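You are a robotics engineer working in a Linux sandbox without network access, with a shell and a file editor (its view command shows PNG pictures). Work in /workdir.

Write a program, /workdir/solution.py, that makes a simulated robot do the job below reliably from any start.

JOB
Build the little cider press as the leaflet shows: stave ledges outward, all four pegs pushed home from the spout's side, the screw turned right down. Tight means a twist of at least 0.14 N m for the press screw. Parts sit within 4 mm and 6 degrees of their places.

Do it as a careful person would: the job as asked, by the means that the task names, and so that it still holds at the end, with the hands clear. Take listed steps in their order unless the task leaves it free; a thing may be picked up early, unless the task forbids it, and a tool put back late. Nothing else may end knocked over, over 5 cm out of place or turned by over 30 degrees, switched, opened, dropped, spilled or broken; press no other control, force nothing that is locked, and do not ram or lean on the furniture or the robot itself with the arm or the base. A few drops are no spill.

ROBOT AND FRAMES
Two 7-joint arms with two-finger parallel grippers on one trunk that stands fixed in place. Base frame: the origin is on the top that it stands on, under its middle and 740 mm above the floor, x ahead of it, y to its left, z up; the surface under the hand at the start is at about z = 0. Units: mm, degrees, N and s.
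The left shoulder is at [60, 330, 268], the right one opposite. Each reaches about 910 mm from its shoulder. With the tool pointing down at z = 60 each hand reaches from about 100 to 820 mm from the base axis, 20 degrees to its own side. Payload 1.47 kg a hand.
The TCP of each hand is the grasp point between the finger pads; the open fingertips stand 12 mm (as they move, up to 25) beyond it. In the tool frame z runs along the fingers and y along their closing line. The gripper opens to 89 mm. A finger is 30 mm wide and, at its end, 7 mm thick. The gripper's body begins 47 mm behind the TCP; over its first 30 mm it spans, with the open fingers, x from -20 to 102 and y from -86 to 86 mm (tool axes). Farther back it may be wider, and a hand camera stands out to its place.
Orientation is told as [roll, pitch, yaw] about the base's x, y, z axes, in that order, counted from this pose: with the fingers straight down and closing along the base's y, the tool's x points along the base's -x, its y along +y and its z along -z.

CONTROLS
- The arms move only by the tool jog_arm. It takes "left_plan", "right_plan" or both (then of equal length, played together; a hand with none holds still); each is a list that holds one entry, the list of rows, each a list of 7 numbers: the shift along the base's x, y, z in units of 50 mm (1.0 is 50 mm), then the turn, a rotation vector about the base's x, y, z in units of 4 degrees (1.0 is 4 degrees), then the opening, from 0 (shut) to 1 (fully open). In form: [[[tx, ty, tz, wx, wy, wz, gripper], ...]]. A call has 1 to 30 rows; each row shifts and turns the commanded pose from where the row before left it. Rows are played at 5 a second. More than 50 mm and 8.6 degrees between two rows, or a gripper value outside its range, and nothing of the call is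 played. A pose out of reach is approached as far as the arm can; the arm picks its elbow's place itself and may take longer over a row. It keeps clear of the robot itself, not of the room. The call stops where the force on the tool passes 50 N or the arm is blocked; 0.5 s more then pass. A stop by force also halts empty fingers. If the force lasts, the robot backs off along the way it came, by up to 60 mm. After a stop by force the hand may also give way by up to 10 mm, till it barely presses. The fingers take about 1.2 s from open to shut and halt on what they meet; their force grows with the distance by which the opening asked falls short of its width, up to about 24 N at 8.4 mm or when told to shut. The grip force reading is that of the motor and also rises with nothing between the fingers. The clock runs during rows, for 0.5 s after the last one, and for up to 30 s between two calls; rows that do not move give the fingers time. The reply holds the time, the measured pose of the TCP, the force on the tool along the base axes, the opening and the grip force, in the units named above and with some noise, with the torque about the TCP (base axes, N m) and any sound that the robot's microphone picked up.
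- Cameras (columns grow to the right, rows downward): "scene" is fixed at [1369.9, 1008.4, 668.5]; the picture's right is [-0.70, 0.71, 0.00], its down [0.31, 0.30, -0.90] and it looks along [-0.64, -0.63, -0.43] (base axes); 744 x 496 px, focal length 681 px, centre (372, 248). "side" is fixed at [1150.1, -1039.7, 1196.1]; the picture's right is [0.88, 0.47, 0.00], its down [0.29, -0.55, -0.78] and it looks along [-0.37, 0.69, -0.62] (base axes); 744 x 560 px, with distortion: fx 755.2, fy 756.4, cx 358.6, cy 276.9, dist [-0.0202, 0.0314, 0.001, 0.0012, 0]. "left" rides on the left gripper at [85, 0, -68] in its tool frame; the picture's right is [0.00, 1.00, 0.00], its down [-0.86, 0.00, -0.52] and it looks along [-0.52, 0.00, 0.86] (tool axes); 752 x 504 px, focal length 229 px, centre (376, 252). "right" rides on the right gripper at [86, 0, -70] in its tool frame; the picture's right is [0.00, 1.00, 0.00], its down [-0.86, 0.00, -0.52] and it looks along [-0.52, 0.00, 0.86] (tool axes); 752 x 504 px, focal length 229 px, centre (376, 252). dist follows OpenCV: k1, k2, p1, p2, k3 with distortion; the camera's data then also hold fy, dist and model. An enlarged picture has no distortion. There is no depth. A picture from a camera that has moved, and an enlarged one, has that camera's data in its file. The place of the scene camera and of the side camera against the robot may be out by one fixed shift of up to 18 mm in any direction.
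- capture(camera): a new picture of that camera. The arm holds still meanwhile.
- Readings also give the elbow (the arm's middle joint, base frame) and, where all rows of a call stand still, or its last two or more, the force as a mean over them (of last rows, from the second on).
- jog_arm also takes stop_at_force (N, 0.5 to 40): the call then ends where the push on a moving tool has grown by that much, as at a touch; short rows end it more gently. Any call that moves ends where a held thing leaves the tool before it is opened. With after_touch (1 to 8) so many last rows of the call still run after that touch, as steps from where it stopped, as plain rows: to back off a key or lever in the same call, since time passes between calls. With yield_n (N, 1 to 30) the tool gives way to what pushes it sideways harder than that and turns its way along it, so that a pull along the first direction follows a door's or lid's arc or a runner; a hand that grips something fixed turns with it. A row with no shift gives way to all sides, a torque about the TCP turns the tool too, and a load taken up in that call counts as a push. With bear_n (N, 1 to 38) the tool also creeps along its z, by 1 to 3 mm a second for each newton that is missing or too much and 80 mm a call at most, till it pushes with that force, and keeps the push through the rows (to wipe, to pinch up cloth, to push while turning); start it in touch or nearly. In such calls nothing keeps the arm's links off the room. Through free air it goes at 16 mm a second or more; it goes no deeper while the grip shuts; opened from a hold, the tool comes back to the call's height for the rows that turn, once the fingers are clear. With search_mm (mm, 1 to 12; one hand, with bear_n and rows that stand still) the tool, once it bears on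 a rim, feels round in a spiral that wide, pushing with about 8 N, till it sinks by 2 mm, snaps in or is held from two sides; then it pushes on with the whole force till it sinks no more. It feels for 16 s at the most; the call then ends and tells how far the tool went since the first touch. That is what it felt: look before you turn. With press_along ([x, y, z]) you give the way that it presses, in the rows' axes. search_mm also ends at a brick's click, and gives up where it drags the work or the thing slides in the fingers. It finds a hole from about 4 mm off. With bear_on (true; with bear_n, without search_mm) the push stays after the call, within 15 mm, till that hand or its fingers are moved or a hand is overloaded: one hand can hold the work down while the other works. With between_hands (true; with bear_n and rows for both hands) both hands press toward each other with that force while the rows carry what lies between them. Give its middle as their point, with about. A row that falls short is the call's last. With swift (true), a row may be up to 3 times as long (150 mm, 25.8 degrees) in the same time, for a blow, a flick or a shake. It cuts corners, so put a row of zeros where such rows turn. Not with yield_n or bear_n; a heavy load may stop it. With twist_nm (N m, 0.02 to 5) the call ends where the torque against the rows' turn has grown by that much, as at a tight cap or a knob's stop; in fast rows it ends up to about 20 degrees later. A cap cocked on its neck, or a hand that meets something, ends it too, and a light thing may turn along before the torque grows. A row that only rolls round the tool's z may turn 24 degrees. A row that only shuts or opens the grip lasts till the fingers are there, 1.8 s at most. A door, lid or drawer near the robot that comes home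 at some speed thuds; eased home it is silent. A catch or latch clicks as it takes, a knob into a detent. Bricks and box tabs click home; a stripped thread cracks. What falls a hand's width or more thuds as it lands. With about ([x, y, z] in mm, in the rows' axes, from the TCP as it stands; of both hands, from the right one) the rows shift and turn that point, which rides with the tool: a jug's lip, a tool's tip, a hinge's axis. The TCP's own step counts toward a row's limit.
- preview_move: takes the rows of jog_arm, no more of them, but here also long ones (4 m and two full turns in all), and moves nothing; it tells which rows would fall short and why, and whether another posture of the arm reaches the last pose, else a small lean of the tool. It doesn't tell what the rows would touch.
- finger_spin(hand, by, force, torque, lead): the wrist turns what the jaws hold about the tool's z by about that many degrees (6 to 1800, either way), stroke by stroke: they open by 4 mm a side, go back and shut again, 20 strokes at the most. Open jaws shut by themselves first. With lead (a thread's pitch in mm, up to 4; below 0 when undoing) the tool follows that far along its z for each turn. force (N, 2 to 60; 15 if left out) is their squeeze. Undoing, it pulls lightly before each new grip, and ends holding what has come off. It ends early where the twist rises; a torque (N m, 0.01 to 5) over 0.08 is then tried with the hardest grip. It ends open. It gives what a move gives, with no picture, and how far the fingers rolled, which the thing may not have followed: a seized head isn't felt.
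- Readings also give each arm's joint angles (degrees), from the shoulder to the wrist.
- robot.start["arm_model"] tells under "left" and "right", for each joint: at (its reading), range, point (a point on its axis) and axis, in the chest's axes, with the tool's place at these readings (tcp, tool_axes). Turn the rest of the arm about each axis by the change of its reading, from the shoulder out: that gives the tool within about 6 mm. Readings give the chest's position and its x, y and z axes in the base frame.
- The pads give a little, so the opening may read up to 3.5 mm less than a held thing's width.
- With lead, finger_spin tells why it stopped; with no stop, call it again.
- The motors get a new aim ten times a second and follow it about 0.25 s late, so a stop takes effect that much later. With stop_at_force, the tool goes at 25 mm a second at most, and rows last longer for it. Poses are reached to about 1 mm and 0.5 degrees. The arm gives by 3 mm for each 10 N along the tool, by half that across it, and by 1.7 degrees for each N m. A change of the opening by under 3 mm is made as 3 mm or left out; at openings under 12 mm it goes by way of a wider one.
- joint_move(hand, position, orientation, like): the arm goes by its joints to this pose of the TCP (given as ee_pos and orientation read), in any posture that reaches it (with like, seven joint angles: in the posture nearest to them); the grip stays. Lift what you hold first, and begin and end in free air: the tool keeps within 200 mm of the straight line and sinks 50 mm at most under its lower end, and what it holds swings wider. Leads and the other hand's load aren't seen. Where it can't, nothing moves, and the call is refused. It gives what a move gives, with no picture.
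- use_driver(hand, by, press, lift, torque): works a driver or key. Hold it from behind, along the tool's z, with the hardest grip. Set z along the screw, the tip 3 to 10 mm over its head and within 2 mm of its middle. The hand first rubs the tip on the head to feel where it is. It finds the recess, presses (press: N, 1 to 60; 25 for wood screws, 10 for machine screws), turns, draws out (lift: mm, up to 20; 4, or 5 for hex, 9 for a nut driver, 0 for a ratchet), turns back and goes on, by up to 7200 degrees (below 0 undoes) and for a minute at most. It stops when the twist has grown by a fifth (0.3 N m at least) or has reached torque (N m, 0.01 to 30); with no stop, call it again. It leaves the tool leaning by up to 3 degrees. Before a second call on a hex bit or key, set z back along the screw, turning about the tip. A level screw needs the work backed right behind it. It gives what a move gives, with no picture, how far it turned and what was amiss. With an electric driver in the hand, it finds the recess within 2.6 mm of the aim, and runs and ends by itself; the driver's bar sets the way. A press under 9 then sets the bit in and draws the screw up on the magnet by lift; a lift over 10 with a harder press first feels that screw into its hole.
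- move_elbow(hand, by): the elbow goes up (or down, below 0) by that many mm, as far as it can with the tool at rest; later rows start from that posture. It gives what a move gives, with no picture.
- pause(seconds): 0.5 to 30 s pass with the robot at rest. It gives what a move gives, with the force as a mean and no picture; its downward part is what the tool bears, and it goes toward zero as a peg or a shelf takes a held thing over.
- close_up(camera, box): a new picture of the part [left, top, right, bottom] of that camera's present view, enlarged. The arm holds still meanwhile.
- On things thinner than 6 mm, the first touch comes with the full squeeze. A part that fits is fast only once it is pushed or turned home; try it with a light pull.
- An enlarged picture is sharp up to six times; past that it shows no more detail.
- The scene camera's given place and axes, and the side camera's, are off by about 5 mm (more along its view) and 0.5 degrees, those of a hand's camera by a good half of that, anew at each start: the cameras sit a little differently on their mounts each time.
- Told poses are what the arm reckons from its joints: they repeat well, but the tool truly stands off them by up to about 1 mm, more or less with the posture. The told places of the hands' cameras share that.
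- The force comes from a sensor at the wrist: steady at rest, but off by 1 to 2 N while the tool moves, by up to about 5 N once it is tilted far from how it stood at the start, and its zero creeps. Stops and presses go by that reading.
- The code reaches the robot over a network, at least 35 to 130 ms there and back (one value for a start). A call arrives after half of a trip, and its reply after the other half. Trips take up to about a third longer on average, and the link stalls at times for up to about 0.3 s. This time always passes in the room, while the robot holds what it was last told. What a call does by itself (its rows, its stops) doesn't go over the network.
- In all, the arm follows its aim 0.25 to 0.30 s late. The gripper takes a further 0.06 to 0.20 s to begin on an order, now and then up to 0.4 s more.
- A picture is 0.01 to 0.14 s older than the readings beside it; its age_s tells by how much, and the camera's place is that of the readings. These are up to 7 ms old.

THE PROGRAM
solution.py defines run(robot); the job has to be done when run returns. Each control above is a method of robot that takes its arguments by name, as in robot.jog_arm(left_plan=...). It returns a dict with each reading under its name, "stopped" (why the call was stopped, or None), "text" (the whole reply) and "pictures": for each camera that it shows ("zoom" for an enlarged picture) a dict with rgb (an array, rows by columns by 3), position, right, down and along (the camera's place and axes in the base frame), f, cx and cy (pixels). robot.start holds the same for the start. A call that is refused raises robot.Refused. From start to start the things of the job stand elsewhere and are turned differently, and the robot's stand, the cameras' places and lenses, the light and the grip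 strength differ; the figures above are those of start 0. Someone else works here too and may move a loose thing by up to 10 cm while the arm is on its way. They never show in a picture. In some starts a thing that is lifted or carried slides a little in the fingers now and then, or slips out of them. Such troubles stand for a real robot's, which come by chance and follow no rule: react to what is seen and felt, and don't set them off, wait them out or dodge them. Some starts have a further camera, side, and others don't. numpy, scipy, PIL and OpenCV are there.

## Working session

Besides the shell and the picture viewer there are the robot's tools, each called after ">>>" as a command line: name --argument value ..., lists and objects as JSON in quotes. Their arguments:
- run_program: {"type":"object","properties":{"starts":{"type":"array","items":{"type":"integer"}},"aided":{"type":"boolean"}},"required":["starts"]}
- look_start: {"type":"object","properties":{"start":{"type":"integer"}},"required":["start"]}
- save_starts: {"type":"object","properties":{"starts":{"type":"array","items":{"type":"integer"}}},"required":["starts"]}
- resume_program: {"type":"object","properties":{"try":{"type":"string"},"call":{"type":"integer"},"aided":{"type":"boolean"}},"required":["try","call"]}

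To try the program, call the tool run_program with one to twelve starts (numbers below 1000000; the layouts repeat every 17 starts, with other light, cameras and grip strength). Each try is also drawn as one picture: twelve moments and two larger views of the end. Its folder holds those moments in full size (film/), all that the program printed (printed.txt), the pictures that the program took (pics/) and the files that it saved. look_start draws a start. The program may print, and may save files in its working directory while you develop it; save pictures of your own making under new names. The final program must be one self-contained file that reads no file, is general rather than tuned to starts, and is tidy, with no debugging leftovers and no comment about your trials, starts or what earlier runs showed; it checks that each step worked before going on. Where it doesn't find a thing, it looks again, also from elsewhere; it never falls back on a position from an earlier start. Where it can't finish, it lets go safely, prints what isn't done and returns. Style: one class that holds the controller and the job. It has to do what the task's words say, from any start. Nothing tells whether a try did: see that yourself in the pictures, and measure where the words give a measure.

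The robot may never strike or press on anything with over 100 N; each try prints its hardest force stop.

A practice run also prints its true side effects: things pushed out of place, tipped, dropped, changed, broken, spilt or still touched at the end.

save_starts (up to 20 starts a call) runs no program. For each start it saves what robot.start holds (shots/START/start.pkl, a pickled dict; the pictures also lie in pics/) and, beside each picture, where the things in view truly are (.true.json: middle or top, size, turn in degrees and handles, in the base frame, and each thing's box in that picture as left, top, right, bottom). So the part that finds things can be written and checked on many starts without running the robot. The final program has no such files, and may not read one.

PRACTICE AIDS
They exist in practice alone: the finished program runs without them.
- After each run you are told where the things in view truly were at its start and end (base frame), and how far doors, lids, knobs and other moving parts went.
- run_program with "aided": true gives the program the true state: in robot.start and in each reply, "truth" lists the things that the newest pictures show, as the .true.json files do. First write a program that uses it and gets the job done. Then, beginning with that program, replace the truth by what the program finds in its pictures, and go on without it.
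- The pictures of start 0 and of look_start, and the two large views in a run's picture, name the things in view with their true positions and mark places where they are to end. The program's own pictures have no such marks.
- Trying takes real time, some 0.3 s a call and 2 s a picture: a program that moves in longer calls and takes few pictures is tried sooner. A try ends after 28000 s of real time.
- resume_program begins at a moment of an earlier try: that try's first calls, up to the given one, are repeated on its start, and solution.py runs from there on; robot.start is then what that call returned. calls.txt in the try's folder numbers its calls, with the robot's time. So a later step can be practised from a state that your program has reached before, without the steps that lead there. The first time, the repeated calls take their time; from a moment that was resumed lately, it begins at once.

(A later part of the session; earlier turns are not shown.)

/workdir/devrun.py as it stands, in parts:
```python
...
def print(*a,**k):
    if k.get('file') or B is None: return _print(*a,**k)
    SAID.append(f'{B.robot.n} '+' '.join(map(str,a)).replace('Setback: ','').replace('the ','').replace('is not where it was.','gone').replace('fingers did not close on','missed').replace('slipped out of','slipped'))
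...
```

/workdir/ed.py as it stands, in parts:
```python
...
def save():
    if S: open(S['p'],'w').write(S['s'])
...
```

>>> run_program --starts '[136,137,141,142,146,147,148,149,150,152]'

```text
start 136: the program ran to its end; ended at 1382 s after 811 calls; force stops 0; side effects: none; picture: runs/037_start136/film.png
truly, at the start (base frame, mm): press bed middle [486.0, 190.0, 36.0], turned 101.0 degrees; basket stave middle [603.0, -235.0, 58.0], turned -2.0 degrees; basket stave middle [606.0, -185.0, 58.0], turned -2.0 degrees; basket stave middle [608.0, -135.0, 58.0], turned -2.0 degrees; basket stave middle [610.0, -85.0, 58.0], turned -2.0 degrees; basket stave middle [612.0, -35.0, 58.0], turned -2.0 degrees; basket stave middle [531.0, -232.0, 58.0], turned -2.0 degrees; basket stave middle [534.0, -182.0, 58.0], turned -2.0 degrees; basket stave middle [536.0, -132.0, 58.0], turned -2.0 degrees; basket stave middle [538.0, -82.0, 58.0], turned -2.0 degrees; basket stave middle [540.0, -32.0, 58.0], turned -2.0 degrees; iron hoop middle [425.0, -182.0, 18.0], turned 88.0 degrees; pressing plate middle [447.0, 497.0, 62.0], turned -97.0 degrees; oak upright middle [292.0, 432.0, 101.0], turned 50.0 degrees; oak upright middle [327.0, 529.0, 101.0], turned 159.0 degrees; dark peg middle [666.0, 362.0, 6.0], turned -127.0 degrees
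truly, at the end (base frame, mm): press bed middle [486.0, 190.0, 36.0], turned 101.0 degrees; basket stave middle [423.0, 195.0, 102.0], turned 173.0 degrees; basket stave middle [452.0, 142.0, 102.0], turned -115.0 degrees; basket stave middle [483.0, 137.0, 102.0], turned -79.0 degrees; basket stave middle [436.0, 223.0, 102.0], turned 136.0 degrees; basket stave middle [496.0, 235.0, 102.0], turned 65.0 degrees; basket stave middle [429.0, 163.0, 102.0], turned -152.0 degrees; basket stave middle [512.0, 153.0, 102.0], turned -43.0 degrees; basket stave middle [520.0, 213.0, 102.0], turned 28.0 degrees; basket stave middle [465.0, 239.0, 102.0], turned 101.0 degrees; basket stave middle [526.0, 181.0, 102.0], turned -7.0 degrees; iron hoop middle [475.0, 188.0, 142.0], turned -80.0 degrees; pressing plate middle [474.0, 187.0, 120.0], turned -8.0 degrees; oak upright middle [452.0, 304.0, 123.0], turned 100.0 degrees; oak upright middle [496.0, 72.0, 123.0], turned 101.0 degrees; dark peg middle [460.0, 305.0, 210.0], turned 95.0 degrees
315 stave is caught.; 327 stave is caught.; 668 peg is not home.; 811 The press is built.
placed 20 real 1641

start 137: the program ran to its end; ended at 679 s after 409 calls; force stops 0; side effects: none; picture: runs/037_start137/film.png
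truly, at the start (base frame, mm): press bed middle [448.0, 190.0, 36.0], turned 81.0 degrees; basket stave middle [619.0, -222.0, 58.0], turned 3.0 degrees; basket stave middle [617.0, -172.0, 58.0], turned 3.0 degrees; basket stave middle [614.0, -122.0, 58.0], turned 3.0 degrees; basket stave middle [611.0, -72.0, 58.0], turned 3.0 degrees; basket stave middle [609.0, -22.0, 58.0], turned 3.0 degrees; basket stave middle [547.0, -226.0, 58.0], turned 3.0 degrees; basket stave middle [545.0, -176.0, 58.0], turned 3.0 degrees; basket stave middle [542.0, -126.0, 58.0], turned 3.0 degrees; basket stave middle [539.0, -76.0, 58.0], turned 3.0 degrees; basket stave middle [537.0, -26.0, 58.0], turned 3.0 degrees; iron hoop middle [423.0, -203.0, 18.0], turned -94.0 degrees; pressing plate middle [452.0, 464.0, 62.0], turned -112.0 degrees; oak upright middle [300.0, 421.0, 101.0], turned 73.0 degrees; oak upright middle [297.0, 515.0, 101.0], turned 150.0 degrees; dark peg middle [584.0, 395.0, 22.0], turned 90.0 degrees
truly, at the end (base frame, mm): press bed middle [448.0, 190.0, 36.0], turned 81.0 degrees; basket stave middle [390.0, 215.0, 102.0], turned 153.0 degrees; basket stave middle [399.0, 155.0, 102.0], turned -135.0 degrees; basket stave middle [385.0, 183.0, 102.0], turned -171.0 degrees; basket stave middle [483.0, 168.0, 102.0], turned -27.0 degrees; basket stave middle [585.0, 328.0, 6.0], turned 41.0 degrees; basket stave middle [460.0, 146.0, 102.0], turned -63.0 degrees; basket stave middle [428.0, 141.0, 102.0], turned -98.0 degrees; basket stave middle [413.0, 238.0, 102.0], turned 117.0 degrees; basket stave middle [543.0, 348.0, 11.0], turned 76.0 degrees; basket stave middle [536.0, 349.0, 22.0], turned 76.0 degrees; iron hoop middle [422.0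, -203.0, 18.0], turned -94.0 degrees; pressing plate middle [452.0, 464.0, 62.0], turned -112.0 degrees; oak upright middle [300.0, 421.0, 101.0], turned 73.0 degrees; oak upright middle [297.0, 515.0, 101.0], turned 150.0 degrees; dark peg middle [583.0, 395.0, 22.0], turned 89.0 degrees
309 stave does not sit in its place.; 314 stave gone; 350 stave does not sit in its place.; 355 stave gone; 391 stave does not sit in its place.; 396 stave gone; 407 stave cannot be gripped.; 409 Not done: staves, hoop, pressing plate, uprights, lower pegs, crossbeam, upper pegs, screw.
placed 7 real 1381

start 141: the program ran to its end; ended at 1323 s after 781 calls; force stops 0; side effects: none; picture: runs/037_start141/film.png
truly, at the start (base frame, mm): press bed middle [465.0, 195.0, 36.0], turned 85.0 degrees; basket stave middle [603.0, -246.0, 58.0], turned -7.0 degrees; basket stave middle [609.0, -196.0, 58.0], turned -7.0 degrees; basket stave middle [614.0, -147.0, 58.0], turned -7.0 degrees; basket stave middle [620.0, -97.0, 58.0], turned -7.0 degrees; basket stave middle [626.0, -47.0, 58.0], turned -7.0 degrees; basket stave middle [531.0, -238.0, 58.0], turned -7.0 degrees; basket stave middle [537.0, -188.0, 58.0], turned -7.0 degrees; basket stave middle [543.0, -139.0, 58.0], turned -7.0 degrees; basket stave middle [548.0, -89.0, 58.0], turned -7.0 degrees; basket stave middle [554.0, -39.0, 58.0], turned -7.0 degrees; iron hoop middle [429.0, -181.0, 18.0], turned 83.0 degrees; pressing plate middle [480.0, 474.0, 62.0], turned -17.0 degrees; oak upright middle [297.0, 519.0, 101.0], turned -86.0 degrees; oak upright middle [329.0, 414.0, 101.0], turned -48.0 degrees; dark peg middle [680.0, 399.0, 6.0], turned -111.0 degrees
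truly, at the end (base frame, mm): press bed middle [465.0, 195.0, 36.0], turned 85.0 degrees; basket stave middle [406.0, 216.0, 102.0], turned 156.0 degrees; basket stave middle [420.0, 157.0, 102.0], turned -132.0 degrees; basket stave middle [403.0, 184.0, 102.0], turned -168.0 degrees; basket stave middle [449.0, 144.0, 102.0], turned -96.0 degrees; basket stave middle [427.0, 240.0, 102.0], turned 121.0 degrees; basket stave middle [480.0, 151.0, 102.0], turned -60.0 degrees; basket stave middle [501.0, 175.0, 102.0], turned -23.0 degrees; basket stave middle [487.0, 235.0, 102.0], turned 48.0 degrees; basket stave middle [504.0, 207.0, 102.0], turned 12.0 degrees; basket stave middle [458.0, 248.0, 102.0], turned 84.0 degrees; iron hoop middle [454.0, 195.0, 142.0], turned 84.0 degrees; pressing plate middle [453.0, 195.0, 120.0], turned -39.0 degrees; oak upright middle [442.0, 79.0, 123.0], turned -95.0 degrees; oak upright middle [465.0, 313.0, 123.0], turned -96.0 degrees; dark peg middle [450.0, 78.0, 210.0], turned -103.0 degrees
271 there is no free way for right arm.; 781 The press is built.
placed 20 real 1828

start 142: the program ran to its end; ended at 323 s after 201 calls; force stops 0; side effects: none; picture: runs/037_start142/film.png
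truly, at the start (base frame, mm): press bed middle [475.0, 188.0, 36.0], turned 90.0 degrees; basket stave middle [615.0, -228.0, 58.0], turned 5.0 degrees; basket stave middle [611.0, -178.0, 58.0], turned 5.0 degrees; basket stave middle [607.0, -128.0, 58.0], turned 5.0 degrees; basket stave middle [603.0, -78.0, 58.0], turned 5.0 degrees; basket stave middle [599.0, -28.0, 58.0], turned 5.0 degrees; basket stave middle [544.0, -233.0, 58.0], turned 5.0 degrees; basket stave middle [540.0, -184.0, 58.0], turned 5.0 degrees; basket stave middle [535.0, -134.0, 58.0], turned 5.0 degrees; basket stave middle [531.0, -84.0, 58.0], turned 5.0 degrees; basket stave middle [527.0, -34.0, 58.0], turned 5.0 degrees; iron hoop middle [432.0, -197.0, 18.0], turned 95.0 degrees; pressing plate middle [482.0, 456.0, 62.0], turned 88.0 degrees; oak upright middle [415.0, 367.0, 24.0], turned -77.0 degrees; oak upright middle [289.0, 389.0, 101.0], turned 138.0 degrees; dark peg middle [579.0, 393.0, 22.0], turned 88.0 degrees
truly, at the end (base frame, mm): press bed middle [475.0, 188.0, 36.0], turned 90.0 degrees; basket stave middle [308.0, -413.0, 6.0], turned 89.0 degrees; basket stave middle [611.0, -178.0, 58.0], turned 5.0 degrees; basket stave middle [607.0, -128.0, 58.0], turned 5.0 degrees; basket stave middle [603.0, -78.0, 58.0], turned 5.0 degrees; basket stave middle [599.0, -28.0, 58.0], turned 5.0 degrees; basket stave middle [544.0, -233.0, 58.0], turned 5.0 degrees; basket stave middle [539.0, -184.0, 58.0], turned 5.0 degrees; basket stave middle [535.0, -134.0, 58.0], turned 5.0 degrees; basket stave middle [531.0, -84.0, 58.0], turned 5.0 degrees; basket stave middle [527.0, -34.0, 58.0], turned 5.0 degrees; iron hoop middle [432.0, -197.0, 18.0], turned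 95.0 degrees; pressing plate middle [482.0, 456.0, 62.0], turned 88.0 degrees; oak upright middle [415.0, 367.0, 24.0], turned -77.0 degrees; oak upright middle [289.0, 389.0, 101.0], turned 138.0 degrees; dark peg middle [579.0, 393.0, 22.0], turned 88.0 degrees
125 stave slipped right hand.; 151 there is no free way for right arm.; 153 there is no free way for right arm.; 173 stave did not go into its place.; 193 stave did not go into its place.; 200 Not done: staves, hoop, pressing plate, uprights, lower pegs, crossbeam, upper pegs, screw.
placed 0 real 916

start 146: the program ran to its end; ended at 1623 s after 888 calls; force stops 0; side effects: none; picture: runs/037_start146/film.png
truly, at the start (base frame, mm): press bed middle [487.0, 182.0, 36.0], turned 90.0 degrees; basket stave middle [602.0, -242.0, 58.0], turned -6.0 degrees; basket stave middle [607.0, -192.0, 58.0], turned -6.0 degrees; basket stave middle [612.0, -143.0, 58.0], turned -6.0 degrees; basket stave middle [618.0, -93.0, 58.0], turned -6.0 degrees; basket stave middle [623.0, -43.0, 58.0], turned -6.0 degrees; basket stave middle [530.0, -235.0, 58.0], turned -6.0 degrees; basket stave middle [536.0, -185.0, 58.0], turned -6.0 degrees; basket stave middle [541.0, -135.0, 58.0], turned -6.0 degrees; basket stave middle [546.0, -85.0, 58.0], turned -6.0 degrees; basket stave middle [551.0, -36.0, 58.0], turned -6.0 degrees; iron hoop middle [428.0, -179.0, 18.0], turned 84.0 degrees; pressing plate middle [485.0, 455.0, 62.0], turned 90.0 degrees; oak upright middle [320.0, 440.0, 101.0], turned -152.0 degrees; oak upright middle [314.0, 570.0, 101.0], turned 144.0 degrees; dark peg middle [661.0, 379.0, 13.0], turned -119.0 degrees
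truly, at the end (base frame, mm): press bed middle [487.0, 182.0, 36.0], turned 90.0 degrees; basket stave middle [426.0, 197.0, 102.0], turned 162.0 degrees; basket stave middle [445.0, 140.0, 102.0], turned -126.0 degrees; basket stave middle [427.0, 165.0, 102.0], turned -162.0 degrees; basket stave middle [476.0, 130.0, 102.0], turned -90.0 degrees; basket stave middle [524.0, 198.0, 102.0], turned 18.0 degrees; basket stave middle [506.0, 140.0, 102.0], turned -54.0 degrees; basket stave middle [445.0, 224.0, 102.0], turned 126.0 degrees; basket stave middle [476.0, 233.0, 102.0], turned 90.0 degrees; basket stave middle [525.0, 166.0, 102.0], turned -18.0 degrees; basket stave middle [505.0, 224.0, 102.0], turned 54.0 degrees; iron hoop middle [477.0, 182.0, 142.0], turned -90.0 degrees; pressing plate middle [477.0, 182.0, 120.0], turned 56.0 degrees; oak upright middle [475.0, 300.0, 123.0], turned -90.0 degrees; oak upright middle [476.0, 64.0, 123.0], turned 90.0 degrees; dark peg middle [484.0, 64.0, 210.0], turned 91.0 degrees
366 stave gone; 605 missed peg.; 888 The press is built.
placed 20 real 2136

start 147: the program ran to its end; ended at 1460 s after 879 calls; force stops 0; side effects: fp peg3 on the floor; picture: runs/037_start147/film.png
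truly, at the start (base frame, mm): press bed middle [502.0, 182.0, 36.0], turned 92.0 degrees; basket stave middle [597.0, -231.0, 58.0], turned -2.0 degrees; basket stave middle [598.0, -181.0, 58.0], turned -2.0 degrees; basket stave middle [600.0, -131.0, 58.0], turned -2.0 degrees; basket stave middle [601.0, -81.0, 58.0], turned -2.0 degrees; basket stave middle [603.0, -31.0, 58.0], turned -2.0 degrees; basket stave middle [525.0, -229.0, 58.0], turned -2.0 degrees; basket stave middle [526.0, -179.0, 58.0], turned -2.0 degrees; basket stave middle [528.0, -129.0, 58.0], turned -2.0 degrees; basket stave middle [529.0, -79.0, 58.0], turned -2.0 degrees; basket stave middle [531.0, -29.0, 58.0], turned -2.0 degrees; iron hoop middle [418.0, -181.0, 18.0], turned 88.0 degrees; pressing plate middle [453.0, 406.0, 62.0], turned -72.0 degrees; oak upright middle [304.0, 418.0, 101.0], turned -31.0 degrees; oak upright middle [237.0, 591.0, 18.0], turned -151.0 degrees; dark peg middle [583.0, 395.0, 22.0], turned 90.0 degrees
truly, at the end (base frame, mm): press bed middle [502.0, 182.0, 36.0], turned 92.0 degrees; basket stave middle [440.0, 195.0, 102.0], turned 164.0 degrees; basket stave middle [462.0, 139.0, 102.0], turned -124.0 degrees; basket stave middle [493.0, 130.0, 102.0], turned -88.0 degrees; basket stave middle [539.0, 199.0, 102.0], turned 20.0 degrees; basket stave middle [541.0, 168.0, 102.0], turned -16.0 degrees; basket stave middle [442.0, 164.0, 102.0], turned -160.0 degrees; basket stave middle [523.0, 141.0, 102.0], turned -52.0 degrees; basket stave middle [489.0, 233.0, 102.0], turned 92.0 degrees; basket stave middle [519.0, 225.0, 102.0], turned 56.0 degrees; basket stave middle [459.0, 222.0, 102.0], turned 128.0 degrees; iron hoop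 middle [490.0, 182.0, 142.0], turned -88.0 degrees; pressing plate middle [490.0, 182.0, 120.0], turned -176.0 degrees; oak upright middle [495.0, 64.0, 123.0], turned 92.0 degrees; oak upright middle [486.0, 299.0, 123.0], turned 92.0 degrees; dark peg middle [502.0, 63.0, 210.0], turned 92.0 degrees
496 peg gone; 518 peg slipped left hand.; 653 peg gone; 700 peg cannot be gripped.; 744 peg cannot be gripped.; 786 peg gone; 843 peg gone; 876 peg cannot be gripped.; 878 Not done: upper pegs, screw.
placed 18 real 1934

start 148: the program ran to its end; ended at 1398 s after 809 calls; force stops 0; side effects: none; picture: runs/037_start148/film.png
truly, at the start (base frame, mm): press bed middle [470.0, 194.0, 36.0], turned 90.0 degrees; basket stave middle [602.0, -247.0, 58.0], turned -3.0 degrees; basket stave middle [605.0, -197.0, 58.0], turned -3.0 degrees; basket stave middle [608.0, -147.0, 58.0], turned -3.0 degrees; basket stave middle [611.0, -97.0, 58.0], turned -3.0 degrees; basket stave middle [614.0, -48.0, 58.0], turned -3.0 degrees; basket stave middle [530.0, -243.0, 58.0], turned -3.0 degrees; basket stave middle [533.0, -193.0, 58.0], turned -3.0 degrees; basket stave middle [536.0, -143.0, 58.0], turned -3.0 degrees; basket stave middle [539.0, -93.0, 58.0], turned -3.0 degrees; basket stave middle [542.0, -43.0, 58.0], turned -3.0 degrees; iron hoop middle [425.0, -192.0, 18.0], turned 87.0 degrees; pressing plate middle [491.0, 485.0, 62.0], turned 88.0 degrees; oak upright middle [489.0, 539.0, 37.0], turned 120.0 degrees; oak upright middle [330.0, 462.0, 101.0], turned 39.0 degrees; dark peg middle [678.0, 447.0, 11.0], turned -88.0 degrees
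truly, at the end (base frame, mm): press bed middle [470.0, 194.0, 36.0], turned 90.0 degrees; basket stave middle [409.0, 209.0, 102.0], turned 162.0 degrees; basket stave middle [429.0, 152.0, 102.0], turned -126.0 degrees; basket stave middle [410.0, 177.0, 102.0], turned -162.0 degrees; basket stave middle [508.0, 178.0, 102.0], turned -18.0 degrees; basket stave middle [489.0, 236.0, 102.0], turned 54.0 degrees; basket stave middle [490.0, 152.0, 102.0], turned -54.0 degrees; basket stave middle [459.0, 142.0, 102.0], turned -90.0 degrees; basket stave middle [428.0, 235.0, 102.0], turned 126.0 degrees; basket stave middle [508.0, 210.0, 102.0], turned 18.0 degrees; basket stave middle [459.0, 245.0, 102.0], turned 90.0 degrees; iron hoop middle [460.0, 193.0, 142.0], turned -89.0 degrees; pressing plate middle [460.0, 193.0, 120.0], turned 25.0 degrees; oak upright middle [458.0, 312.0, 123.0], turned -90.0 degrees; oak upright middle [459.0, 75.0, 123.0], turned -90.0 degrees; dark peg middle [469.0, 75.0, 210.0], turned 91.0 degrees
809 The press is built.
placed 20 real 1875

start 149: the program ran to its end; ended at 1502 s after 861 calls; force stops 0; side effects: none; picture: runs/037_start149/film.png
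truly, at the start (base frame, mm): press bed middle [487.0, 182.0, 36.0], turned 94.0 degrees; basket stave middle [601.0, -223.0, 58.0], turned 1.0 degrees; basket stave middle [601.0, -173.0, 58.0], turned 1.0 degrees; basket stave middle [600.0, -123.0, 58.0], turned 1.0 degrees; basket stave middle [599.0, -73.0, 58.0], turned 1.0 degrees; basket stave middle [598.0, -23.0, 58.0], turned 1.0 degrees; basket stave middle [529.0, -224.0, 58.0], turned 1.0 degrees; basket stave middle [529.0, -174.0, 58.0], turned 1.0 degrees; basket stave middle [528.0, -124.0, 58.0], turned 1.0 degrees; basket stave middle [527.0, -74.0, 58.0], turned 1.0 degrees; basket stave middle [526.0, -24.0, 58.0], turned 1.0 degrees; iron hoop middle [421.0, -181.0, 18.0], turned 91.0 degrees; pressing plate middle [485.0, 455.0, 62.0], turned 90.0 degrees; oak upright middle [416.0, 313.0, 59.0], turned -176.0 degrees; oak upright middle [325.0, 349.0, 101.0], turned 128.0 degrees; dark peg middle [583.0, 395.0, 22.0], turned 90.0 degrees
truly, at the end (base frame, mm): press bed middle [487.0, 181.0, 36.0], turned 94.0 degrees; basket stave middle [426.0, 193.0, 102.0], turned 165.0 degrees; basket stave middle [448.0, 137.0, 102.0], turned -122.0 degrees; basket stave middle [428.0, 162.0, 102.0], turned -158.0 degrees; basket stave middle [443.0, 221.0, 102.0], turned 130.0 degrees; basket stave middle [525.0, 167.0, 102.0], turned -15.0 degrees; basket stave middle [509.0, 141.0, 102.0], turned -50.0 degrees; basket stave middle [479.0, 129.0, 102.0], turned -86.0 degrees; basket stave middle [524.0, 200.0, 102.0], turned 21.0 degrees; basket stave middle [504.0, 225.0, 102.0], turned 58.0 degrees; basket stave middle [472.0, 233.0, 102.0], turned 93.0 degrees; iron hoop middle [476.0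, 181.0, 142.0], turned -87.0 degrees; pressing plate middle [476.0, 182.0, 120.0], turned 48.0 degrees; oak upright middle [469.0, 299.0, 123.0], turned -87.0 degrees; oak upright middle [483.0, 63.0, 123.0], turned 93.0 degrees; dark peg middle [476.0, 299.0, 210.0], turned 93.0 degrees
606 beam slipped left hand.; 861 The press is built.
placed 20 real 1902

start 150: the program ran to its end; ended at 886 s after 561 calls; force stops 0; side effects: none; picture: runs/037_start150/film.png
truly, at the start (base frame, mm): press bed middle [494.0, 176.0, 36.0], turned 88.0 degrees; basket stave middle [609.0, -236.0, 58.0], turned -1.0 degrees; basket stave middle [610.0, -186.0, 58.0], turned -1.0 degrees; basket stave middle [611.0, -136.0, 58.0], turned -1.0 degrees; basket stave middle [612.0, -86.0, 58.0], turned -1.0 degrees; basket stave middle [613.0, -36.0, 58.0], turned -1.0 degrees; basket stave middle [537.0, -235.0, 58.0], turned -1.0 degrees; basket stave middle [538.0, -185.0, 58.0], turned -1.0 degrees; basket stave middle [539.0, -135.0, 58.0], turned -1.0 degrees; basket stave middle [540.0, -85.0, 58.0], turned -1.0 degrees; basket stave middle [541.0, -35.0, 58.0], turned -1.0 degrees; iron hoop middle [430.0, -188.0, 18.0], turned 89.0 degrees; pressing plate middle [474.0, 481.0, 62.0], turned -154.0 degrees; oak upright middle [285.0, 372.0, 101.0], turned -14.0 degrees; oak upright middle [472.0, 405.0, 28.0], turned 94.0 degrees; dark peg middle [583.0, 395.0, 22.0], turned 90.0 degrees
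truly, at the end (base frame, mm): press bed middle [494.0, 176.0, 36.0], turned 88.0 degrees; basket stave middle [434.0, 194.0, 102.0], turned 160.0 degrees; basket stave middle [451.0, 136.0, 102.0], turned -128.0 degrees; basket stave middle [433.0, 162.0, 102.0], turned -164.0 degrees; basket stave middle [454.0, 220.0, 102.0], turned 124.0 degrees; basket stave middle [531.0, 158.0, 102.0], turned -21.0 degrees; basket stave middle [512.0, 133.0, 102.0], turned -56.0 degrees; basket stave middle [481.0, 125.0, 102.0], turned -92.0 degrees; basket stave middle [533.0, 191.0, 102.0], turned 15.0 degrees; basket stave middle [515.0, 217.0, 102.0], turned 51.0 degrees; basket stave middle [485.0, 228.0, 102.0], turned 88.0 degrees; iron hoop middle [483.0, 176.0, 142.0], turned -92.0 degrees; pressing plate middle [483.0, 175.0, 120.0], turned -177.0 degrees; oak upright middle [478.0, 59.0, 123.0], turned -92.0 degrees; oak upright middle [487.0, 294.0, 123.0], turned 88.0 degrees; dark peg middle [583.0, 395.0, 22.0], turned 90.0 degrees
525 peg slipped left hand.; 537 peg cannot be gripped.; 548 peg cannot be gripped.; 559 peg cannot be gripped.; 561 Not done: lower pegs, crossbeam, upper pegs, screw.
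placed 15 real 1326

start 152: the program ran to its end; ended at 1121 s after 596 calls; force stops 0; side effects: fp peg0 is still touched; picture: runs/037_start152/film.png
truly, at the start (base frame, mm): press bed middle [493.0, 216.0, 36.0], turned 2.0 degrees; basket stave middle [615.0, -231.0, 58.0], turned 1.0 degrees; basket stave middle [614.0, -181.0, 58.0], turned 1.0 degrees; basket stave middle [614.0, -131.0, 58.0], turned 1.0 degrees; basket stave middle [613.0, -81.0, 58.0], turned 1.0 degrees; basket stave middle [613.0, -31.0, 58.0], turned 1.0 degrees; basket stave middle [543.0, -232.0, 58.0], turned 1.0 degrees; basket stave middle [542.0, -182.0, 58.0], turned 1.0 degrees; basket stave middle [542.0, -132.0, 58.0], turned 1.0 degrees; basket stave middle [541.0, -82.0, 58.0], turned 1.0 degrees; basket stave middle [541.0, -32.0, 58.0], turned 1.0 degrees; iron hoop middle [435.0, -188.0, 18.0], turned 91.0 degrees; pressing plate middle [447.0, 461.0, 62.0], turned 108.0 degrees; oak upright middle [429.0, 350.0, 101.0], turned 82.0 degrees; oak upright middle [321.0, 382.0, 101.0], turned -62.0 degrees; dark peg middle [648.0, 355.0, 6.0], turned -105.0 degrees
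truly, at the end (base frame, mm): press bed middle [493.0, 216.0, 36.0], turned 2.0 degrees; basket stave middle [452.0, 195.0, 102.0], turned -142.0 degrees; basket stave middle [479.0, 177.0, 102.0], turned -106.0 degrees; basket stave middle [544.0, 230.0, 102.0], turned 3.0 degrees; basket stave middle [533.0, 259.0, 102.0], turned 39.0 degrees; basket stave middle [507.0, 277.0, 102.0], turned 74.0 degrees; basket stave middle [441.0, 225.0, 102.0], turned -178.0 degrees; basket stave middle [475.0, 276.0, 102.0], turned 111.0 degrees; basket stave middle [511.0, 179.0, 102.0], turned -69.0 degrees; basket stave middle [450.0, 256.0, 102.0], turned 146.0 degrees; basket stave middle [536.0, 199.0, 102.0], turned -34.0 degrees; iron hoop middle [493.0, 228.0, 142.0], turned 3.0 degrees; pressing plate middle [492.0, 227.0, 120.0], turned -61.0 degrees; oak upright middle [611.0, 232.0, 123.0], turned 3.0 degrees; oak upright middle [375.0, 223.0, 123.0], turned -178.0 degrees; dark peg middle [423.0, 266.0, 453.0], turned -117.0 degrees
Traceback (most recent call last):
  File "<string>", line 72, in set_aside
  File "solution.py", line 1785, in set_aside
    self.put(choice, part)
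    ~~~~~~~~^^^^^^^^^^^^^^
  File "<string>", line 60, in put
AttributeError: 'types.SimpleNamespace' object has no attribute 'cost'
596 there is no free way for left arm.
placed 15 real 1664
```

```bash
cd /workdir; grep -h "fingers\|mount" runs/037*/log.txt | paste - - | cut -c1-140 | head -20; ./lg 037_start142 104 175 190 | cut -c1-190 | head -90
```

```text
#  fingers [ 0.17 -0.38 -1.62] 0.73	#  mount left [1.01 3.07 8.49 0.16 0.22 0.07]
#  fingers [ 1.21  0.16 -1.38] 0.76	#  mount right [-0.96  0.62  2.05  0.05 -0.14 -0.1 ]
788 jog_a l 1345.9 [473.3, 187.0, 282.4] [-0.4, -0.4, 101.1] F [0.3, 0.2, 1.3] T [0.07, 0.06, -0.15] g 23.1 ['stopped in row 29 (left hand):
#  mount left [-3.19 -5.47 -3.16 -0.68  0.21  0.46]	#  fingers [ 0.8  -0.33 -1.69] 0.75
#  mount right [ 0.79  1.3  -3.02  0.06  0.01  0.04]	#  fingers [ 1.    0.9  -1.53] 0.74
#  mount left [ 1.1  -1.02  1.68  0.05  0.28  0.07]	#  fingers [ 0.54  0.18 -2.02] 0.73
#  mount right [ 0.3  -0.98 -4.61  0.14 -0.06 -0.07]	759 jog_a l 1289.8 [452.8, 197.3, 282.9] [-0.1, 0.3, 84.4] F [0.8, -0.5, 1.0] T [0.11, 
#  fingers [ 0.68  0.38 -0.73] 0.75	#  mount left [-0.81  2.77  4.64 -0.05  0.09 -0.09]
#  fingers [ 0.18  0.08 -1.4 ] 0.74	#  mount right [ 0.91  1.8  -0.88  0.18 -0.08 -0.03]
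#  fingers [ 0.35  0.   -1.41] 0.76	#  mount left [-0.02  1.21 -5.16 -0.14  0.13  0.01]
#  fingers [ 0.46  0.5  -1.71] 0.73	#  mount right [-0.08 -0.25  0.45 -0.05  0.2   0.13]
# EXC the fingers did not close on the peg	864 jog_a l 1584.7 [474.5, 181.6, 282.9] [0.2, 0.3, 93.0] F [-0.1, 1.0, 1.2] T [-0.03, 0.0, -0.13
#  fingers [-0.02 -1.03 -1.36] 0.71	#  mount left [ 1.46  0.47  1.32  0.31 -0.33  0.09]
#  fingers [ 0.97 -0.06 -1.65] 0.71	#  mount right [-4.13  1.44  4.72  0.07  0.1   0.  ]
#  fingers [ 0.63  0.12 -1.9 ] 0.72	#  mount left [-2.61 -0.93 -2.93  0.06  0.09 -0.3 ]
#  fingers [ 0.43  0.22 -1.41] 0.75	#  mount right [ 1.3  -2.86  5.14 -0.3  -0.06 -0.15]
786 jog_a l 1363.2 [458.9, 192.9, 282.2] [0.3, -0.2, 90.4] F [-1.3, 0.6, 0.5] T [-0.04, -0.21, -0.17] g 23.3 ['stopped in row 29 (left hand)
#  mount left [ 0.54 -1.1  -3.   -0.3   0.16  0.29]	#  fingers [-0.2  -0.42 -1.44] 0.71
#  mount right [-1.12  3.78 -2.37 -0.15 -0.02  0.05]	838 jog_a l 1465.0 [476.1, 181.4, 282.7] [-0.1, -0.2, 93.4] F [0.7, -1.6, -0.8] T [0.14
#  fingers [ 0.58 -0.23 -1.01] 0.75	#  mount left [ 1.49 -0.1  -0.64 -0.3  -0.23  0.21]
104 joint r 117.9 [221.4,-51.0,463.1] [0.0,12.0,-179.9] F [-0.1,-0.3,-0.3] T [0.05,-0.02,0.0] g 19.8 
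105 r 120.0 [220.4,-50.3,462.9] [0.0,12.1,-179.9] F [-0.03,-0.34,-0.18] T [0.07,-0.02,0.0] g 19.8 
107 r 121.3 [250.8,-50.0,462.5] [0.0,12.1,-179.9] F [0.26,-0.24,-0.09] T [0.05,-0.02,0.01] g 19.8 
109 r 122.7 [220.2,-20.7,462.8] [0.0,12.1,-179.9] F [-0.39,0.05,-0.17] T [0.08,-0.01,0.0] g 19.8 
111 r 124.0 [190.7,-50.2,462.6] [0.0,12.1,-179.9] F [-0.65,-0.87,-0.25] T [0.03,-0.04,-0.01] g 19.8 
113 r 125.3 [220.2,-80.8,463.3] [0.0,12.1,-179.9] F [0.27,-0.88,-0.06] T [0.04,-0.03,0.0] g 19.8 
# fit scene bed [ 0. -0. 0. -0. 0. -0.] s0.75
# scene [ -8.67 6.01 -12.46 0.06 -0.01 -0.33]
# 115 survey 739 {}
# found bed ([463.0,188.4,-0.0],[90.4,-0.0,-0.0]) 0.74
# found plate ([481.1,456.7,10.4],[-141.4,-0.1,0.1]) 0.59
# found beam ([552.6,636.8,9.7],[28.9,3.0,-5.0]) 0.73
# found upright ([512.6,388.6,31.2],[-77.0,13.7,94.1]) 0.6
# found upright ([288.0,389.4,0.1],[139.0,-0.0,0.0]) 0.57
# found stave ([527.0,-33.6,11.4],[4.6,-0.0,0.1]) 0.56
# found stave ([598.6,-27.5,12.2],[4.7,0.2,0.3]) 0.58
# found stave ([615.3,-227.1,12.2],[4.4,0.1,0.0]) 0.58
# found stave ([543.7,-233.1,11.8],[4.5,0.0,0.0]) 0.57
# found stave ([611.7,-177.3,12.0],[4.9,-0.2,-0.0]) 0.58
# found stave ([539.6,-183.3,11.7],[4.6,0.2,-0.0]) 0.57
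# found stave ([606.8,-127.4,12.8],[5.3,0.2,0.1]) 0.57
# found stave ([531.1,-83.2,12.2],[4.5,0.1,0.3]) 0.53
# found stave ([602.8,-77.4,12.6],[4.8,0.1,0.3]) 0.55
# found stave ([534.8,-132.9,19.2],[4.4,-0.3,0.2]) 0.54
# found hoop ([432.2,-197.0,10.2],[94.6,-0.2,-0.2]) 0.6
# found screw ([411.5,-68.1,114.5],[-85.2,-0.2,0.3]) 0.61
# found peg ([638.6,465.7,17.3],[13.7,82.1,106.5]) 0.64
# found peg ([599.1,519.7,17.7],[102.3,79.4,-76.1]) 0.56
# found peg ([595.1,393.3,22.5],[101.1,89.0,-77.4]) 0.58
# found peg ([596.6,434.6,17.5],[122.0,84.6,-56.0]) 0.54
#state 115 []
# inspect stave ([615.3,-227.1,12.2],[4.4,0.1,0.0]) right grip ([0.0,0.0,91.0],[-90.0,0.0,180.0]) 11
116 joint r 160.0 [566.3,-169.7,179.0] [0.1,0.1,94.6] F [0.2,-0.2,-0.2] T [0.05,0.03,0.0] g 19.8 
117 r 162.1 [565.7,-171.1,178.8] [0.1,0.1,94.6] F [0.12,-0.33,0.06] T [0.06,-0.02,0.0] g 19.8 
119 r 164.0 [615.4,-227.3,153.0] [0.1,0.1,94.6] F [0.2,-0.28,-0.08] T [0.04,0.01,0.01] g 19.8 
# fit inspect stave [-0.18 -0.53 -0.19 0.05 -0.02 0.19] s0.60/0.66
121 r 165.5 [614.9,-228.1,147.4] [0.1,0.1,94.6] F [0.09,-0.33,-0.09] T [0.07,0.0,0.0] g 19.8 
122 r 168.6 [614.9,-228.0,103.1] [0.1,0.1,94.6] F [0.2,-0.25,0.08] T [0.06,0.0,0.01] g 19.8 
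123 r 170.4 [614.9,-228.0,103.1] [0.1,0.1,94.6] F [0.21,-0.31,0.05] T [0.03,0.01,0.01] g 10.6 
124 r 172.2 [614.8,-228.1,111.4] [0.1,0.1,94.6] F [0.15,-0.23,-0.3] T [0.05,0.03,0.0] g 10.6 
125 r 174.5 [614.8,-227.9,147.9] [0.1,0.1,94.6] F [-0.12,-0.4,-0.14] T [0.08,0.02,0.0] g 0.0 ['row 10: the held thing left the tool; the commanded pose is now the measured one']
# EXC the stave slipped out of the right hand
126 r 176.3 [614.8,-227.9,147.9] [0.1,0.1,94.6] F [0.12,-0.41,-0.2] T [0.07,0.02,0.0] g 30.0 
#state 126 []
127 joint r 178.8 [476.3,-240.9,342.8] [0.1,12.3,-179.8] F [0.2,-0.4,-0.2] T [0.09,0.03,0.02] g 30.0 
128 r 180.1 [476.5,-241.0,342.9] [0.0,12.2,-179.9] F [0.14,-0.29,-0.17] T [0.03,0.0,0.0] g 30.0 
130 r 181.4 [506.4,-241.3,343.0] [0.0,12.2,-179.9] F [0.83,-0.49,-0.11] T [0.08,0.02,0.02] g 30.0 
132 r 182.8 [476.6,-210.5,342.4] [0.0,12.2,-179.9] F [0.03,-0.18,-0.07] T [0.11,-0.01,0.03] g 30.0 
134 r 184.2 [446.2,-240.8,343.0] [0.0,12.3,-179.9] F [-0.17,-0.74,-0.18] T [0.07,0.05,0.02] g 30.0 
136 r 185.5 [476.4,-271.1,343.0] [0.0,12.0,180.0] F [0.7,-0.77,-0.15] T [0.08,0.05,0.02] g 30.0 
# 137 survey_again [ 615. -228. 148.] new [('stave',([637.4,-240.6,16.8],[-157.9,81.8,167.7]),(0.63))] missing {} 28
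#state 137 []
# 137 aside stave
# inspect stave ([637.4,-240.6,16.8],[-157.9,81.8,167.7]) right grip ([-20.9,0.0,62.0],[180.0,-90.0,0.0]) 27
138 joint r 202.1 [677.4,-271.8,110.1] [-1.8,-7.9,-145.3] F [0.2,-0.7,0.0] T [0.11,0.04,-0.01] g 30.0 
139 r 203.5 [677.1,-271.5,109.8] [-1.9,-8.0,-145.3] F [0.22,-0.49,0.08] T [0.08,0.03,0.0] g 35.0 
141 r 205.5 [697.7,-201.4,78.6] [-1.9,-8.0,-145.3] F [0.29,-0.23,0.09] T [0.08,0.03,0.0] g 35.0 ['the right upper arm leant on something,up to 6 N']
# fit inspect stave [-1.59 -0.2 -0.19 -0.16 0.45 1.33] s0.75/0.69
143 r 207.0 [698.5,-202.8,75.9] [-3.1,-8.6,-145.2] F [-0.03,-0.5,0.03] T [0.1,0.04,-0.01] g 35.0 ['the right upper arm leant on something,up to 19 N']
144 r 209.9 [691.7,-205.3,32.0] [-3.1,-8.5,-145.2] F [0.16,-0.53,0.02] T [0.1,0.01,-0.01] g 35.0 ['the right upper arm leant on something,up to 28 N']
145 r 211.5 [691.3,-204.9,31.1] [-3.0,-8.5,-145.2] F [0.08,-0.53,0.02] T [0.09,0.0,-0.01] g 27.0 ['the right upper arm leant on something,up to 28 N']
146 r 213.6 [691.9,-204.5,39.3] [-3.0,-8.4,-145.2] F [0.18,-0.6,-0.26] T [0.1,0.03,0.0] g 27.0 ['the right upper arm leant on something,up to 26 N']
147 r 216.2 [690.9,-205.2,75.0] [-3.1,-8.5,-145.2] F [0.12,-0.33,-0.21] T [0.05,0.02,-0.01] g 27.0 ['the right upper arm leant on something,up to 22 N']
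# put stave right cost 10.5 ([580.0,-350.0,0.0],[90.0,0.0,0.0])
148 r 218.1 [690.7,-204.5,150.3] [-3.1,-8.5,-145.2] F [-0.33,-0.77,0.43] T [0.08,0.02,0.0] g 27.0 
148 joint_move REFUSED it found no way there; nothing moved {'position': [580.0,-373.0,150.0],'like': [-24.8,52.6,-9.6,84.3,71.1,115.7,-143.0],'orientation': [90.0,90.0,0.0]}
# no swing right ([691.2,-205.0,150.0],[34.7,8.5,-176.9]) ([580.0,-373.0,102.0],[-90.0,-90.0,0.0])
149 joint r 221.1 [459.6,-301.0,477.4] [0.0,0.0,-175.9] F [0.2,-0.4,-0.1] T [0.08,0.03,0.0] g 27.0 
150 r 223.1 [459.5,-301.1,477.4] [0.0,0.0,-175.9] F [0.28,-0.42,-0.14] T [0.04,0.04,0.0] g 27.0 
151 joint r 227.3 [575.8,-351.1,138.5] [8.4,84.0,-75.4] F [1.0,1.0,1.5] T [-0.15,0.0,0.14] g 27.0 ['the right upper arm leant on something,up to 102 N','hardest press of base,trunk or arm so
# no swing right ([575.8,-351.1,138.5],[104.6,-84.0,171.6]) ([580.0,-373.0,102.0],[-90.0,-90.0,0.0])
# EXC there is no free way for the right arm
#state 151 []
# 151 aside stave
# put stave right cost 5.7 ([640.0,-350.0,0.0],[90.0,0.0,0.0])
152 joint r 229.9 [584.1,-351.8,138.6] [11.8,84.1,-72.5] F [0.0,0.0,-0.3] T [0.02,0.0,0.0] g 27.0 ['the right upper arm leant on something,up to 91 N','hardest press of base,trunk or arm so 
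# no swing right ([584.1,-351.8,138.6],[107.5,-84.1,168.2]) ([640.0,-373.0,102.0],[-90.0,-90.0,0.0])
153 joint r 230.8 [585.2,-351.0,140.2] [13.4,83.9,-70.9] F [0.0,-0.2,-0.5] T [0.05,0.01,-0.01] g 27.0 ['the right upper arm leant on something,up to 90 N','hardest press of base,trunk or arm
# no swing right ([585.2,-351.0,140.2],[109.1,-83.9,166.6]) ([459.4,-353.4,477.8],[-3.4,0.0,180.0])
# EXC there is no free way for the right arm
#state 153 []
# 153 aside stave
# put stave right cost 4.9 ([520.0,-350.0,0.0],[90.0,0.0,0.0])
154 joint r 233.4 [568.8,-357.1,130.0] [12.8,85.3,-72.7] F [0.1,-0.4,-0.4] T [0.04,0.01,0.0] g 27.0 ['the right upper arm leant on something,up to 56 N','hardest press of base,trunk or arm s
# no swing right ([568.8,-357.1,130.0],[107.3,-85.3,167.2]) ([520.0,-373.0,102.0],[-90.0,-90.0,0.0])
155 joint r 237.7 [459.1,-359.2,478.3] [-0.1,-0.1,175.6] F [0.2,-0.2,-0.3] T [0.03,0.03,0.0] g 27.0 ['the right upper arm leant on something,up to 36 N','hardest press of base,trunk or arm s
156 r 238.9 [459.2,-359.1,478.2] [-0.1,0.0,175.7] F [0.17,-0.41,-0.22] T [0.04,0.01,0.0] g 27.0 ['hardest press of base,trunk or arm so far: 102 N']
157 joint r 243.3 [520.0,-373.3,103.1] [57.2,89.7,-32.8] F [0.0,-0.1,-0.4] T [0.04,0.0,0.0] g 27.0 ['the right upper arm leant on something,up to 25 N','hardest press of base,trunk or arm so
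158 r 244.6 [520.2,-373.2,103.2] [46.8,89.7,-43.1] F [0.13,-0.12,-0.39] T [0.07,0.0,0.01] g 27.0 ['the right upper arm leant on something,up to 25 N','hardest press of base,trunk or arm so f
# fit held stave [-0.49 0.04 -1.03 0.01 -0.08 -0.08] s0.69 2s
```

```bash
cd /workdir && grep -c "leant\|struck" runs/0[23]*/log.txt | grep -v ":0" | head -30; grep -h -o "the [a-z]* [a-z ]*\(leant\|struck\)[a-z ]*" runs/0[23]*/log.txt | sort | uniq -c; grep -h "^[0-9]" runs/03[567]*/log.txt | grep -o "\[['\"].*" | sed 's/[0-9.]\+/N/g' | cut -c1-110 | sort | uniq -c | sort -rn | head -20; ls runs/037_start142/film; cat runs/037_start142/printed.txt | tail -5
```

```text
runs/035_start115/log.txt:5
runs/036_start128/log.txt:8
runs/037_start142/log.txt:23
runs/037_start149/log.txt:3
     39 the right upper arm leant on something
    431 ["stopped in row N (left hand): the force on the tool changed by as much as was asked; the commanded pose now 
    191 ["stopped in row N (right hand): the force on the tool changed by as much as was asked; the commanded pose now
     23 ['stopped in row N (left hand): the torque grew by the amount asked; the commanded pose is now the measured on
     19 ['the right upper arm leant on something, up to N N']
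     19 ['hardest press of base, trunk or arm so far: N N']
     10 ['the right upper arm leant on something, up to N N', 'hardest press of base, trunk or arm so far: N N']
      7 ['the right upper arm leant on something, up to N N', 'hardest press of base, trunk or arm so far: N N', 'stop
      3 ['the right upper arm leant on something, up to N N', "stopped in row N (right hand): the force on the tool ch
      3 ['stopped in row N (left hand): the held thing left the tool; the commanded pose is now the measured one']
      2 ['heard: thud']
      1 ['stopped in row N (right hand): the held thing left the tool; the commanded pose is now the measured one']
      1 ['heard: thud', 'stopped in row N (left hand): the held thing left the tool; the commanded pose is now the mea
      1 ['hardest press of base, trunk or arm so far: N N', "stopped in row N (right hand): the force on the tool chan
00_0s.png
01_17s.png
02_37s.png
03_54s.png
04_71s.png
05_87s.png
06_108s.png
07_160s.png
08_202s.png
09_227s.png
10_276s.png
11_323s.png
125 stave slipped right hand.; 151 there is no free way for right arm.; 153 there is no free way for right arm.; 173 stave did not go into its place.; 193 stave did not go into its place.; 200 Not done: staves, hoop, pressing plate, uprights, lower pegs, crossbeam, upper pegs, screw.
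placed 0 real 916
```

View /workdir/runs/037_start142/film.png

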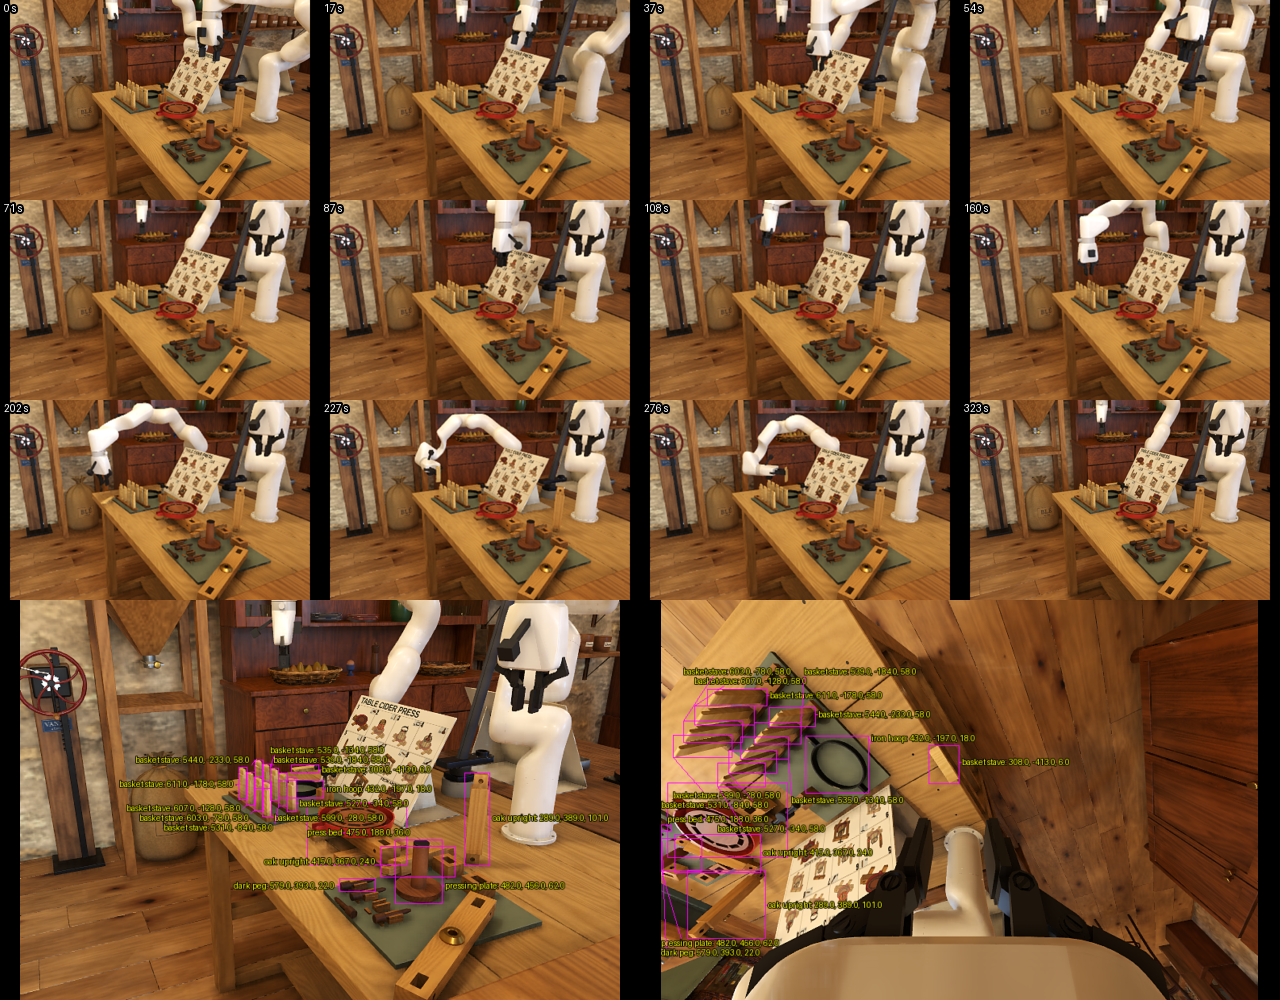

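```bash
cd /workdir && grep "leant" runs/035_start115/log.txt runs/036_start128/log.txt runs/037_start149/log.txt runs/037_start142/log.txt| sed 's/runs.//; s/.log.txt//; s/ F \[.*g [0-9.]*//; s/the right upper arm leant on something, //; s/, .hardest.*//' | cut -c1-130; ./p -c "
from PIL import Image
a=[Image.open(f'runs/037_start142/film/{n}.png') for n in ('08_202s','09_227s')]
print(a[0].size)
M=Image.new('RGB',(1400,700))
for i,x in enumerate(a):
    w,h=x.size; M.paste(x.crop((int(.25*w),0,int(.25*w)+h*7//8,h*7//8)).resize((700,700),Image.LANCZOS),(700*i,0))
M.save('tmp/m1.png')"
```

```text
035_start115:118 jog_a r 264.1 [669.4, 126.6, 36.9] [0.1, 45.2, -89.8] ['up to 23 N']
035_start115:120 jog_a r 266.5 [670.5, 126.2, 32.8] [0.2, 45.2, -89.8] ['up to 27 N']
035_start115:121 jog_a r 269.0 [670.4, 126.6, 30.9] [0.1, 45.2, -89.8]as the tool got"]
035_start115:122 jog_a r 270.9 [670.6, 126.8, 32.3] [0.4, 45.3, -89.6] ['up to 27 N']
035_start115:123 jog_a r 272.9 [670.1, 90.0, 65.0] [0.1, 45.2, -89.8] ['up to 24 N']
036_start128:441 jog_a r 767.8 [669.8, 100.8, 39.1] [0.2, 30.3, -89.8] ['up to 18 N']
036_start128:443 jog_a r 769.3 [669.6, 101.1, 36.1] [0.2, 30.3, -89.8] ['up to 21 N']
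036_start128:444 jog_a r 771.9 [671.2, 102.2, 34.0] [0.3, 30.3, -89.8]as the tool got"]
036_start128:445 jog_a r 773.5 [671.7, 102.6, 35.2] [0.5, 30.3, -89.6] ['up to 25 N']
036_start128:446 jog_a r 775.7 [671.1, 76.8, 76.4] [0.3, 30.3, -89.8] ['up to 24 N']
036_start128:454 jog_a r 789.0 [671.6, 103.2, 30.3] [0.3, -29.8, 90.1] ['up to 9 N']
036_start128:455 jog_a r 790.6 [671.5, 103.2, 29.9] [0.6, -30.1, 90.1] ['up to 11 N']
036_start128:456 jog_a r 792.4 [671.8, 102.8, 37.6] [0.7, -29.9, 90.0] ['up to 7 N']
037_start149:130 jog_a r 183.1 [670.4, 133.7, 38.7] [0.0, 30.6, -89.8] ['up to 20 N']
037_start149:132 jog_a r 185.1 [670.5, 131.2, 31.1] [-0.1, 30.7, -90.0] ['up to 20 N']
037_start149:133 jog_a r 186.6 [670.9, 130.7, 30.9] [-0.1, 30.7, -89.9]as the tool got"]
037_start142:141 jog_a r 205.5 [697.7, -201.4, 78.6] [-1.9, -8.0, -145.3] ['up to 6 N']
037_start142:143 jog_a r 207.0 [698.5, -202.8, 75.9] [-3.1, -8.6, -145.2] ['up to 19 N']
037_start142:144 jog_a r 209.9 [691.7, -205.3, 32.0] [-3.1, -8.5, -145.2] ['up to 28 N']
037_start142:145 jog_a r 211.5 [691.3, -204.9, 31.1] [-3.0, -8.5, -145.2] ['up to 28 N']
037_start142:146 jog_a r 213.6 [691.9, -204.5, 39.3] [-3.0, -8.4, -145.2] ['up to 26 N']
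037_start142:147 jog_a r 216.2 [690.9, -205.2, 75.0] [-3.1, -8.5, -145.2] ['up to 22 N']
037_start142:151 joint r 227.3 [575.8, -351.1, 138.5] [8.4, 84.0, -75.4]outside); the commanded pose is now the measured one']
037_start142:152 joint r 229.9 [584.1, -351.8, 138.6] [11.8, 84.1, -72.5]outside); the commanded pose is now the measured one']
037_start142:153 joint r 230.8 [585.2, -351.0, 140.2] [13.4, 83.9, -70.9]outside); the commanded pose is now the measured one']
037_start142:154 joint r 233.4 [568.8, -357.1, 130.0] [12.8, 85.3, -72.7]outside); the commanded pose is now the measured one']
037_start142:155 joint r 237.7 [459.1, -359.2, 478.3] [-0.1, -0.1, 175.6] ['up to 36 N'
037_start142:157 joint r 243.3 [520.0, -373.3, 103.1] [57.2, 89.7, -32.8] ['up to 25 N'
037_start142:158 jog_a r 244.6 [520.2, -373.2, 103.2] [46.8, 89.7, -43.1] ['up to 25 N'
037_start142:160 jog_a r 246.8 [520.8, -373.5, 87.5] [40.8, 89.7, -49.1]outside); the commanded pose is now the measured one']
037_start142:161 jog_a r 249.6 [520.4, -372.1, 110.0] [-77.2, 89.9, -167.1] ['up to 45 N'
037_start142:162 jog_a r 250.9 [520.5, -372.3, 102.8] [-74.7, 90.0, -164.6] ['up to 10 N'
037_start142:163 joint r 255.4 [380.5, -347.2, 342.9] [0.0, 12.0, 179.9] ['up to 9 N'
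037_start142:174 joint r 275.6 [385.8, -395.2, 103.4] [-119.5, 90.0, -164.4] ['up to 36 N'
037_start142:175 jog_a r 276.9 [385.7, -395.1, 103.5] [-99.2, 90.0, -144.1] ['up to 35 N'
037_start142:177 jog_a r 279.9 [385.5, -396.3, 70.5] [-46.7, 90.0, -91.6] ['up to 59 N'
037_start142:179 jog_a r 281.3 [386.6, -396.0, 69.6] [-49.8, 90.0, -94.7]outside); the commanded pose is now the measured one']
037_start142:180 jog_a r 282.2 [387.0, -396.2, 69.8] [-7.9, 89.7, -52.8]outside); the commanded pose is now the measured one']
037_start142:181 jog_a r 285.3 [385.0, -394.9, 108.9] [161.3, 89.5, 116.5] ['up to 57 N'
(640, 400)
```

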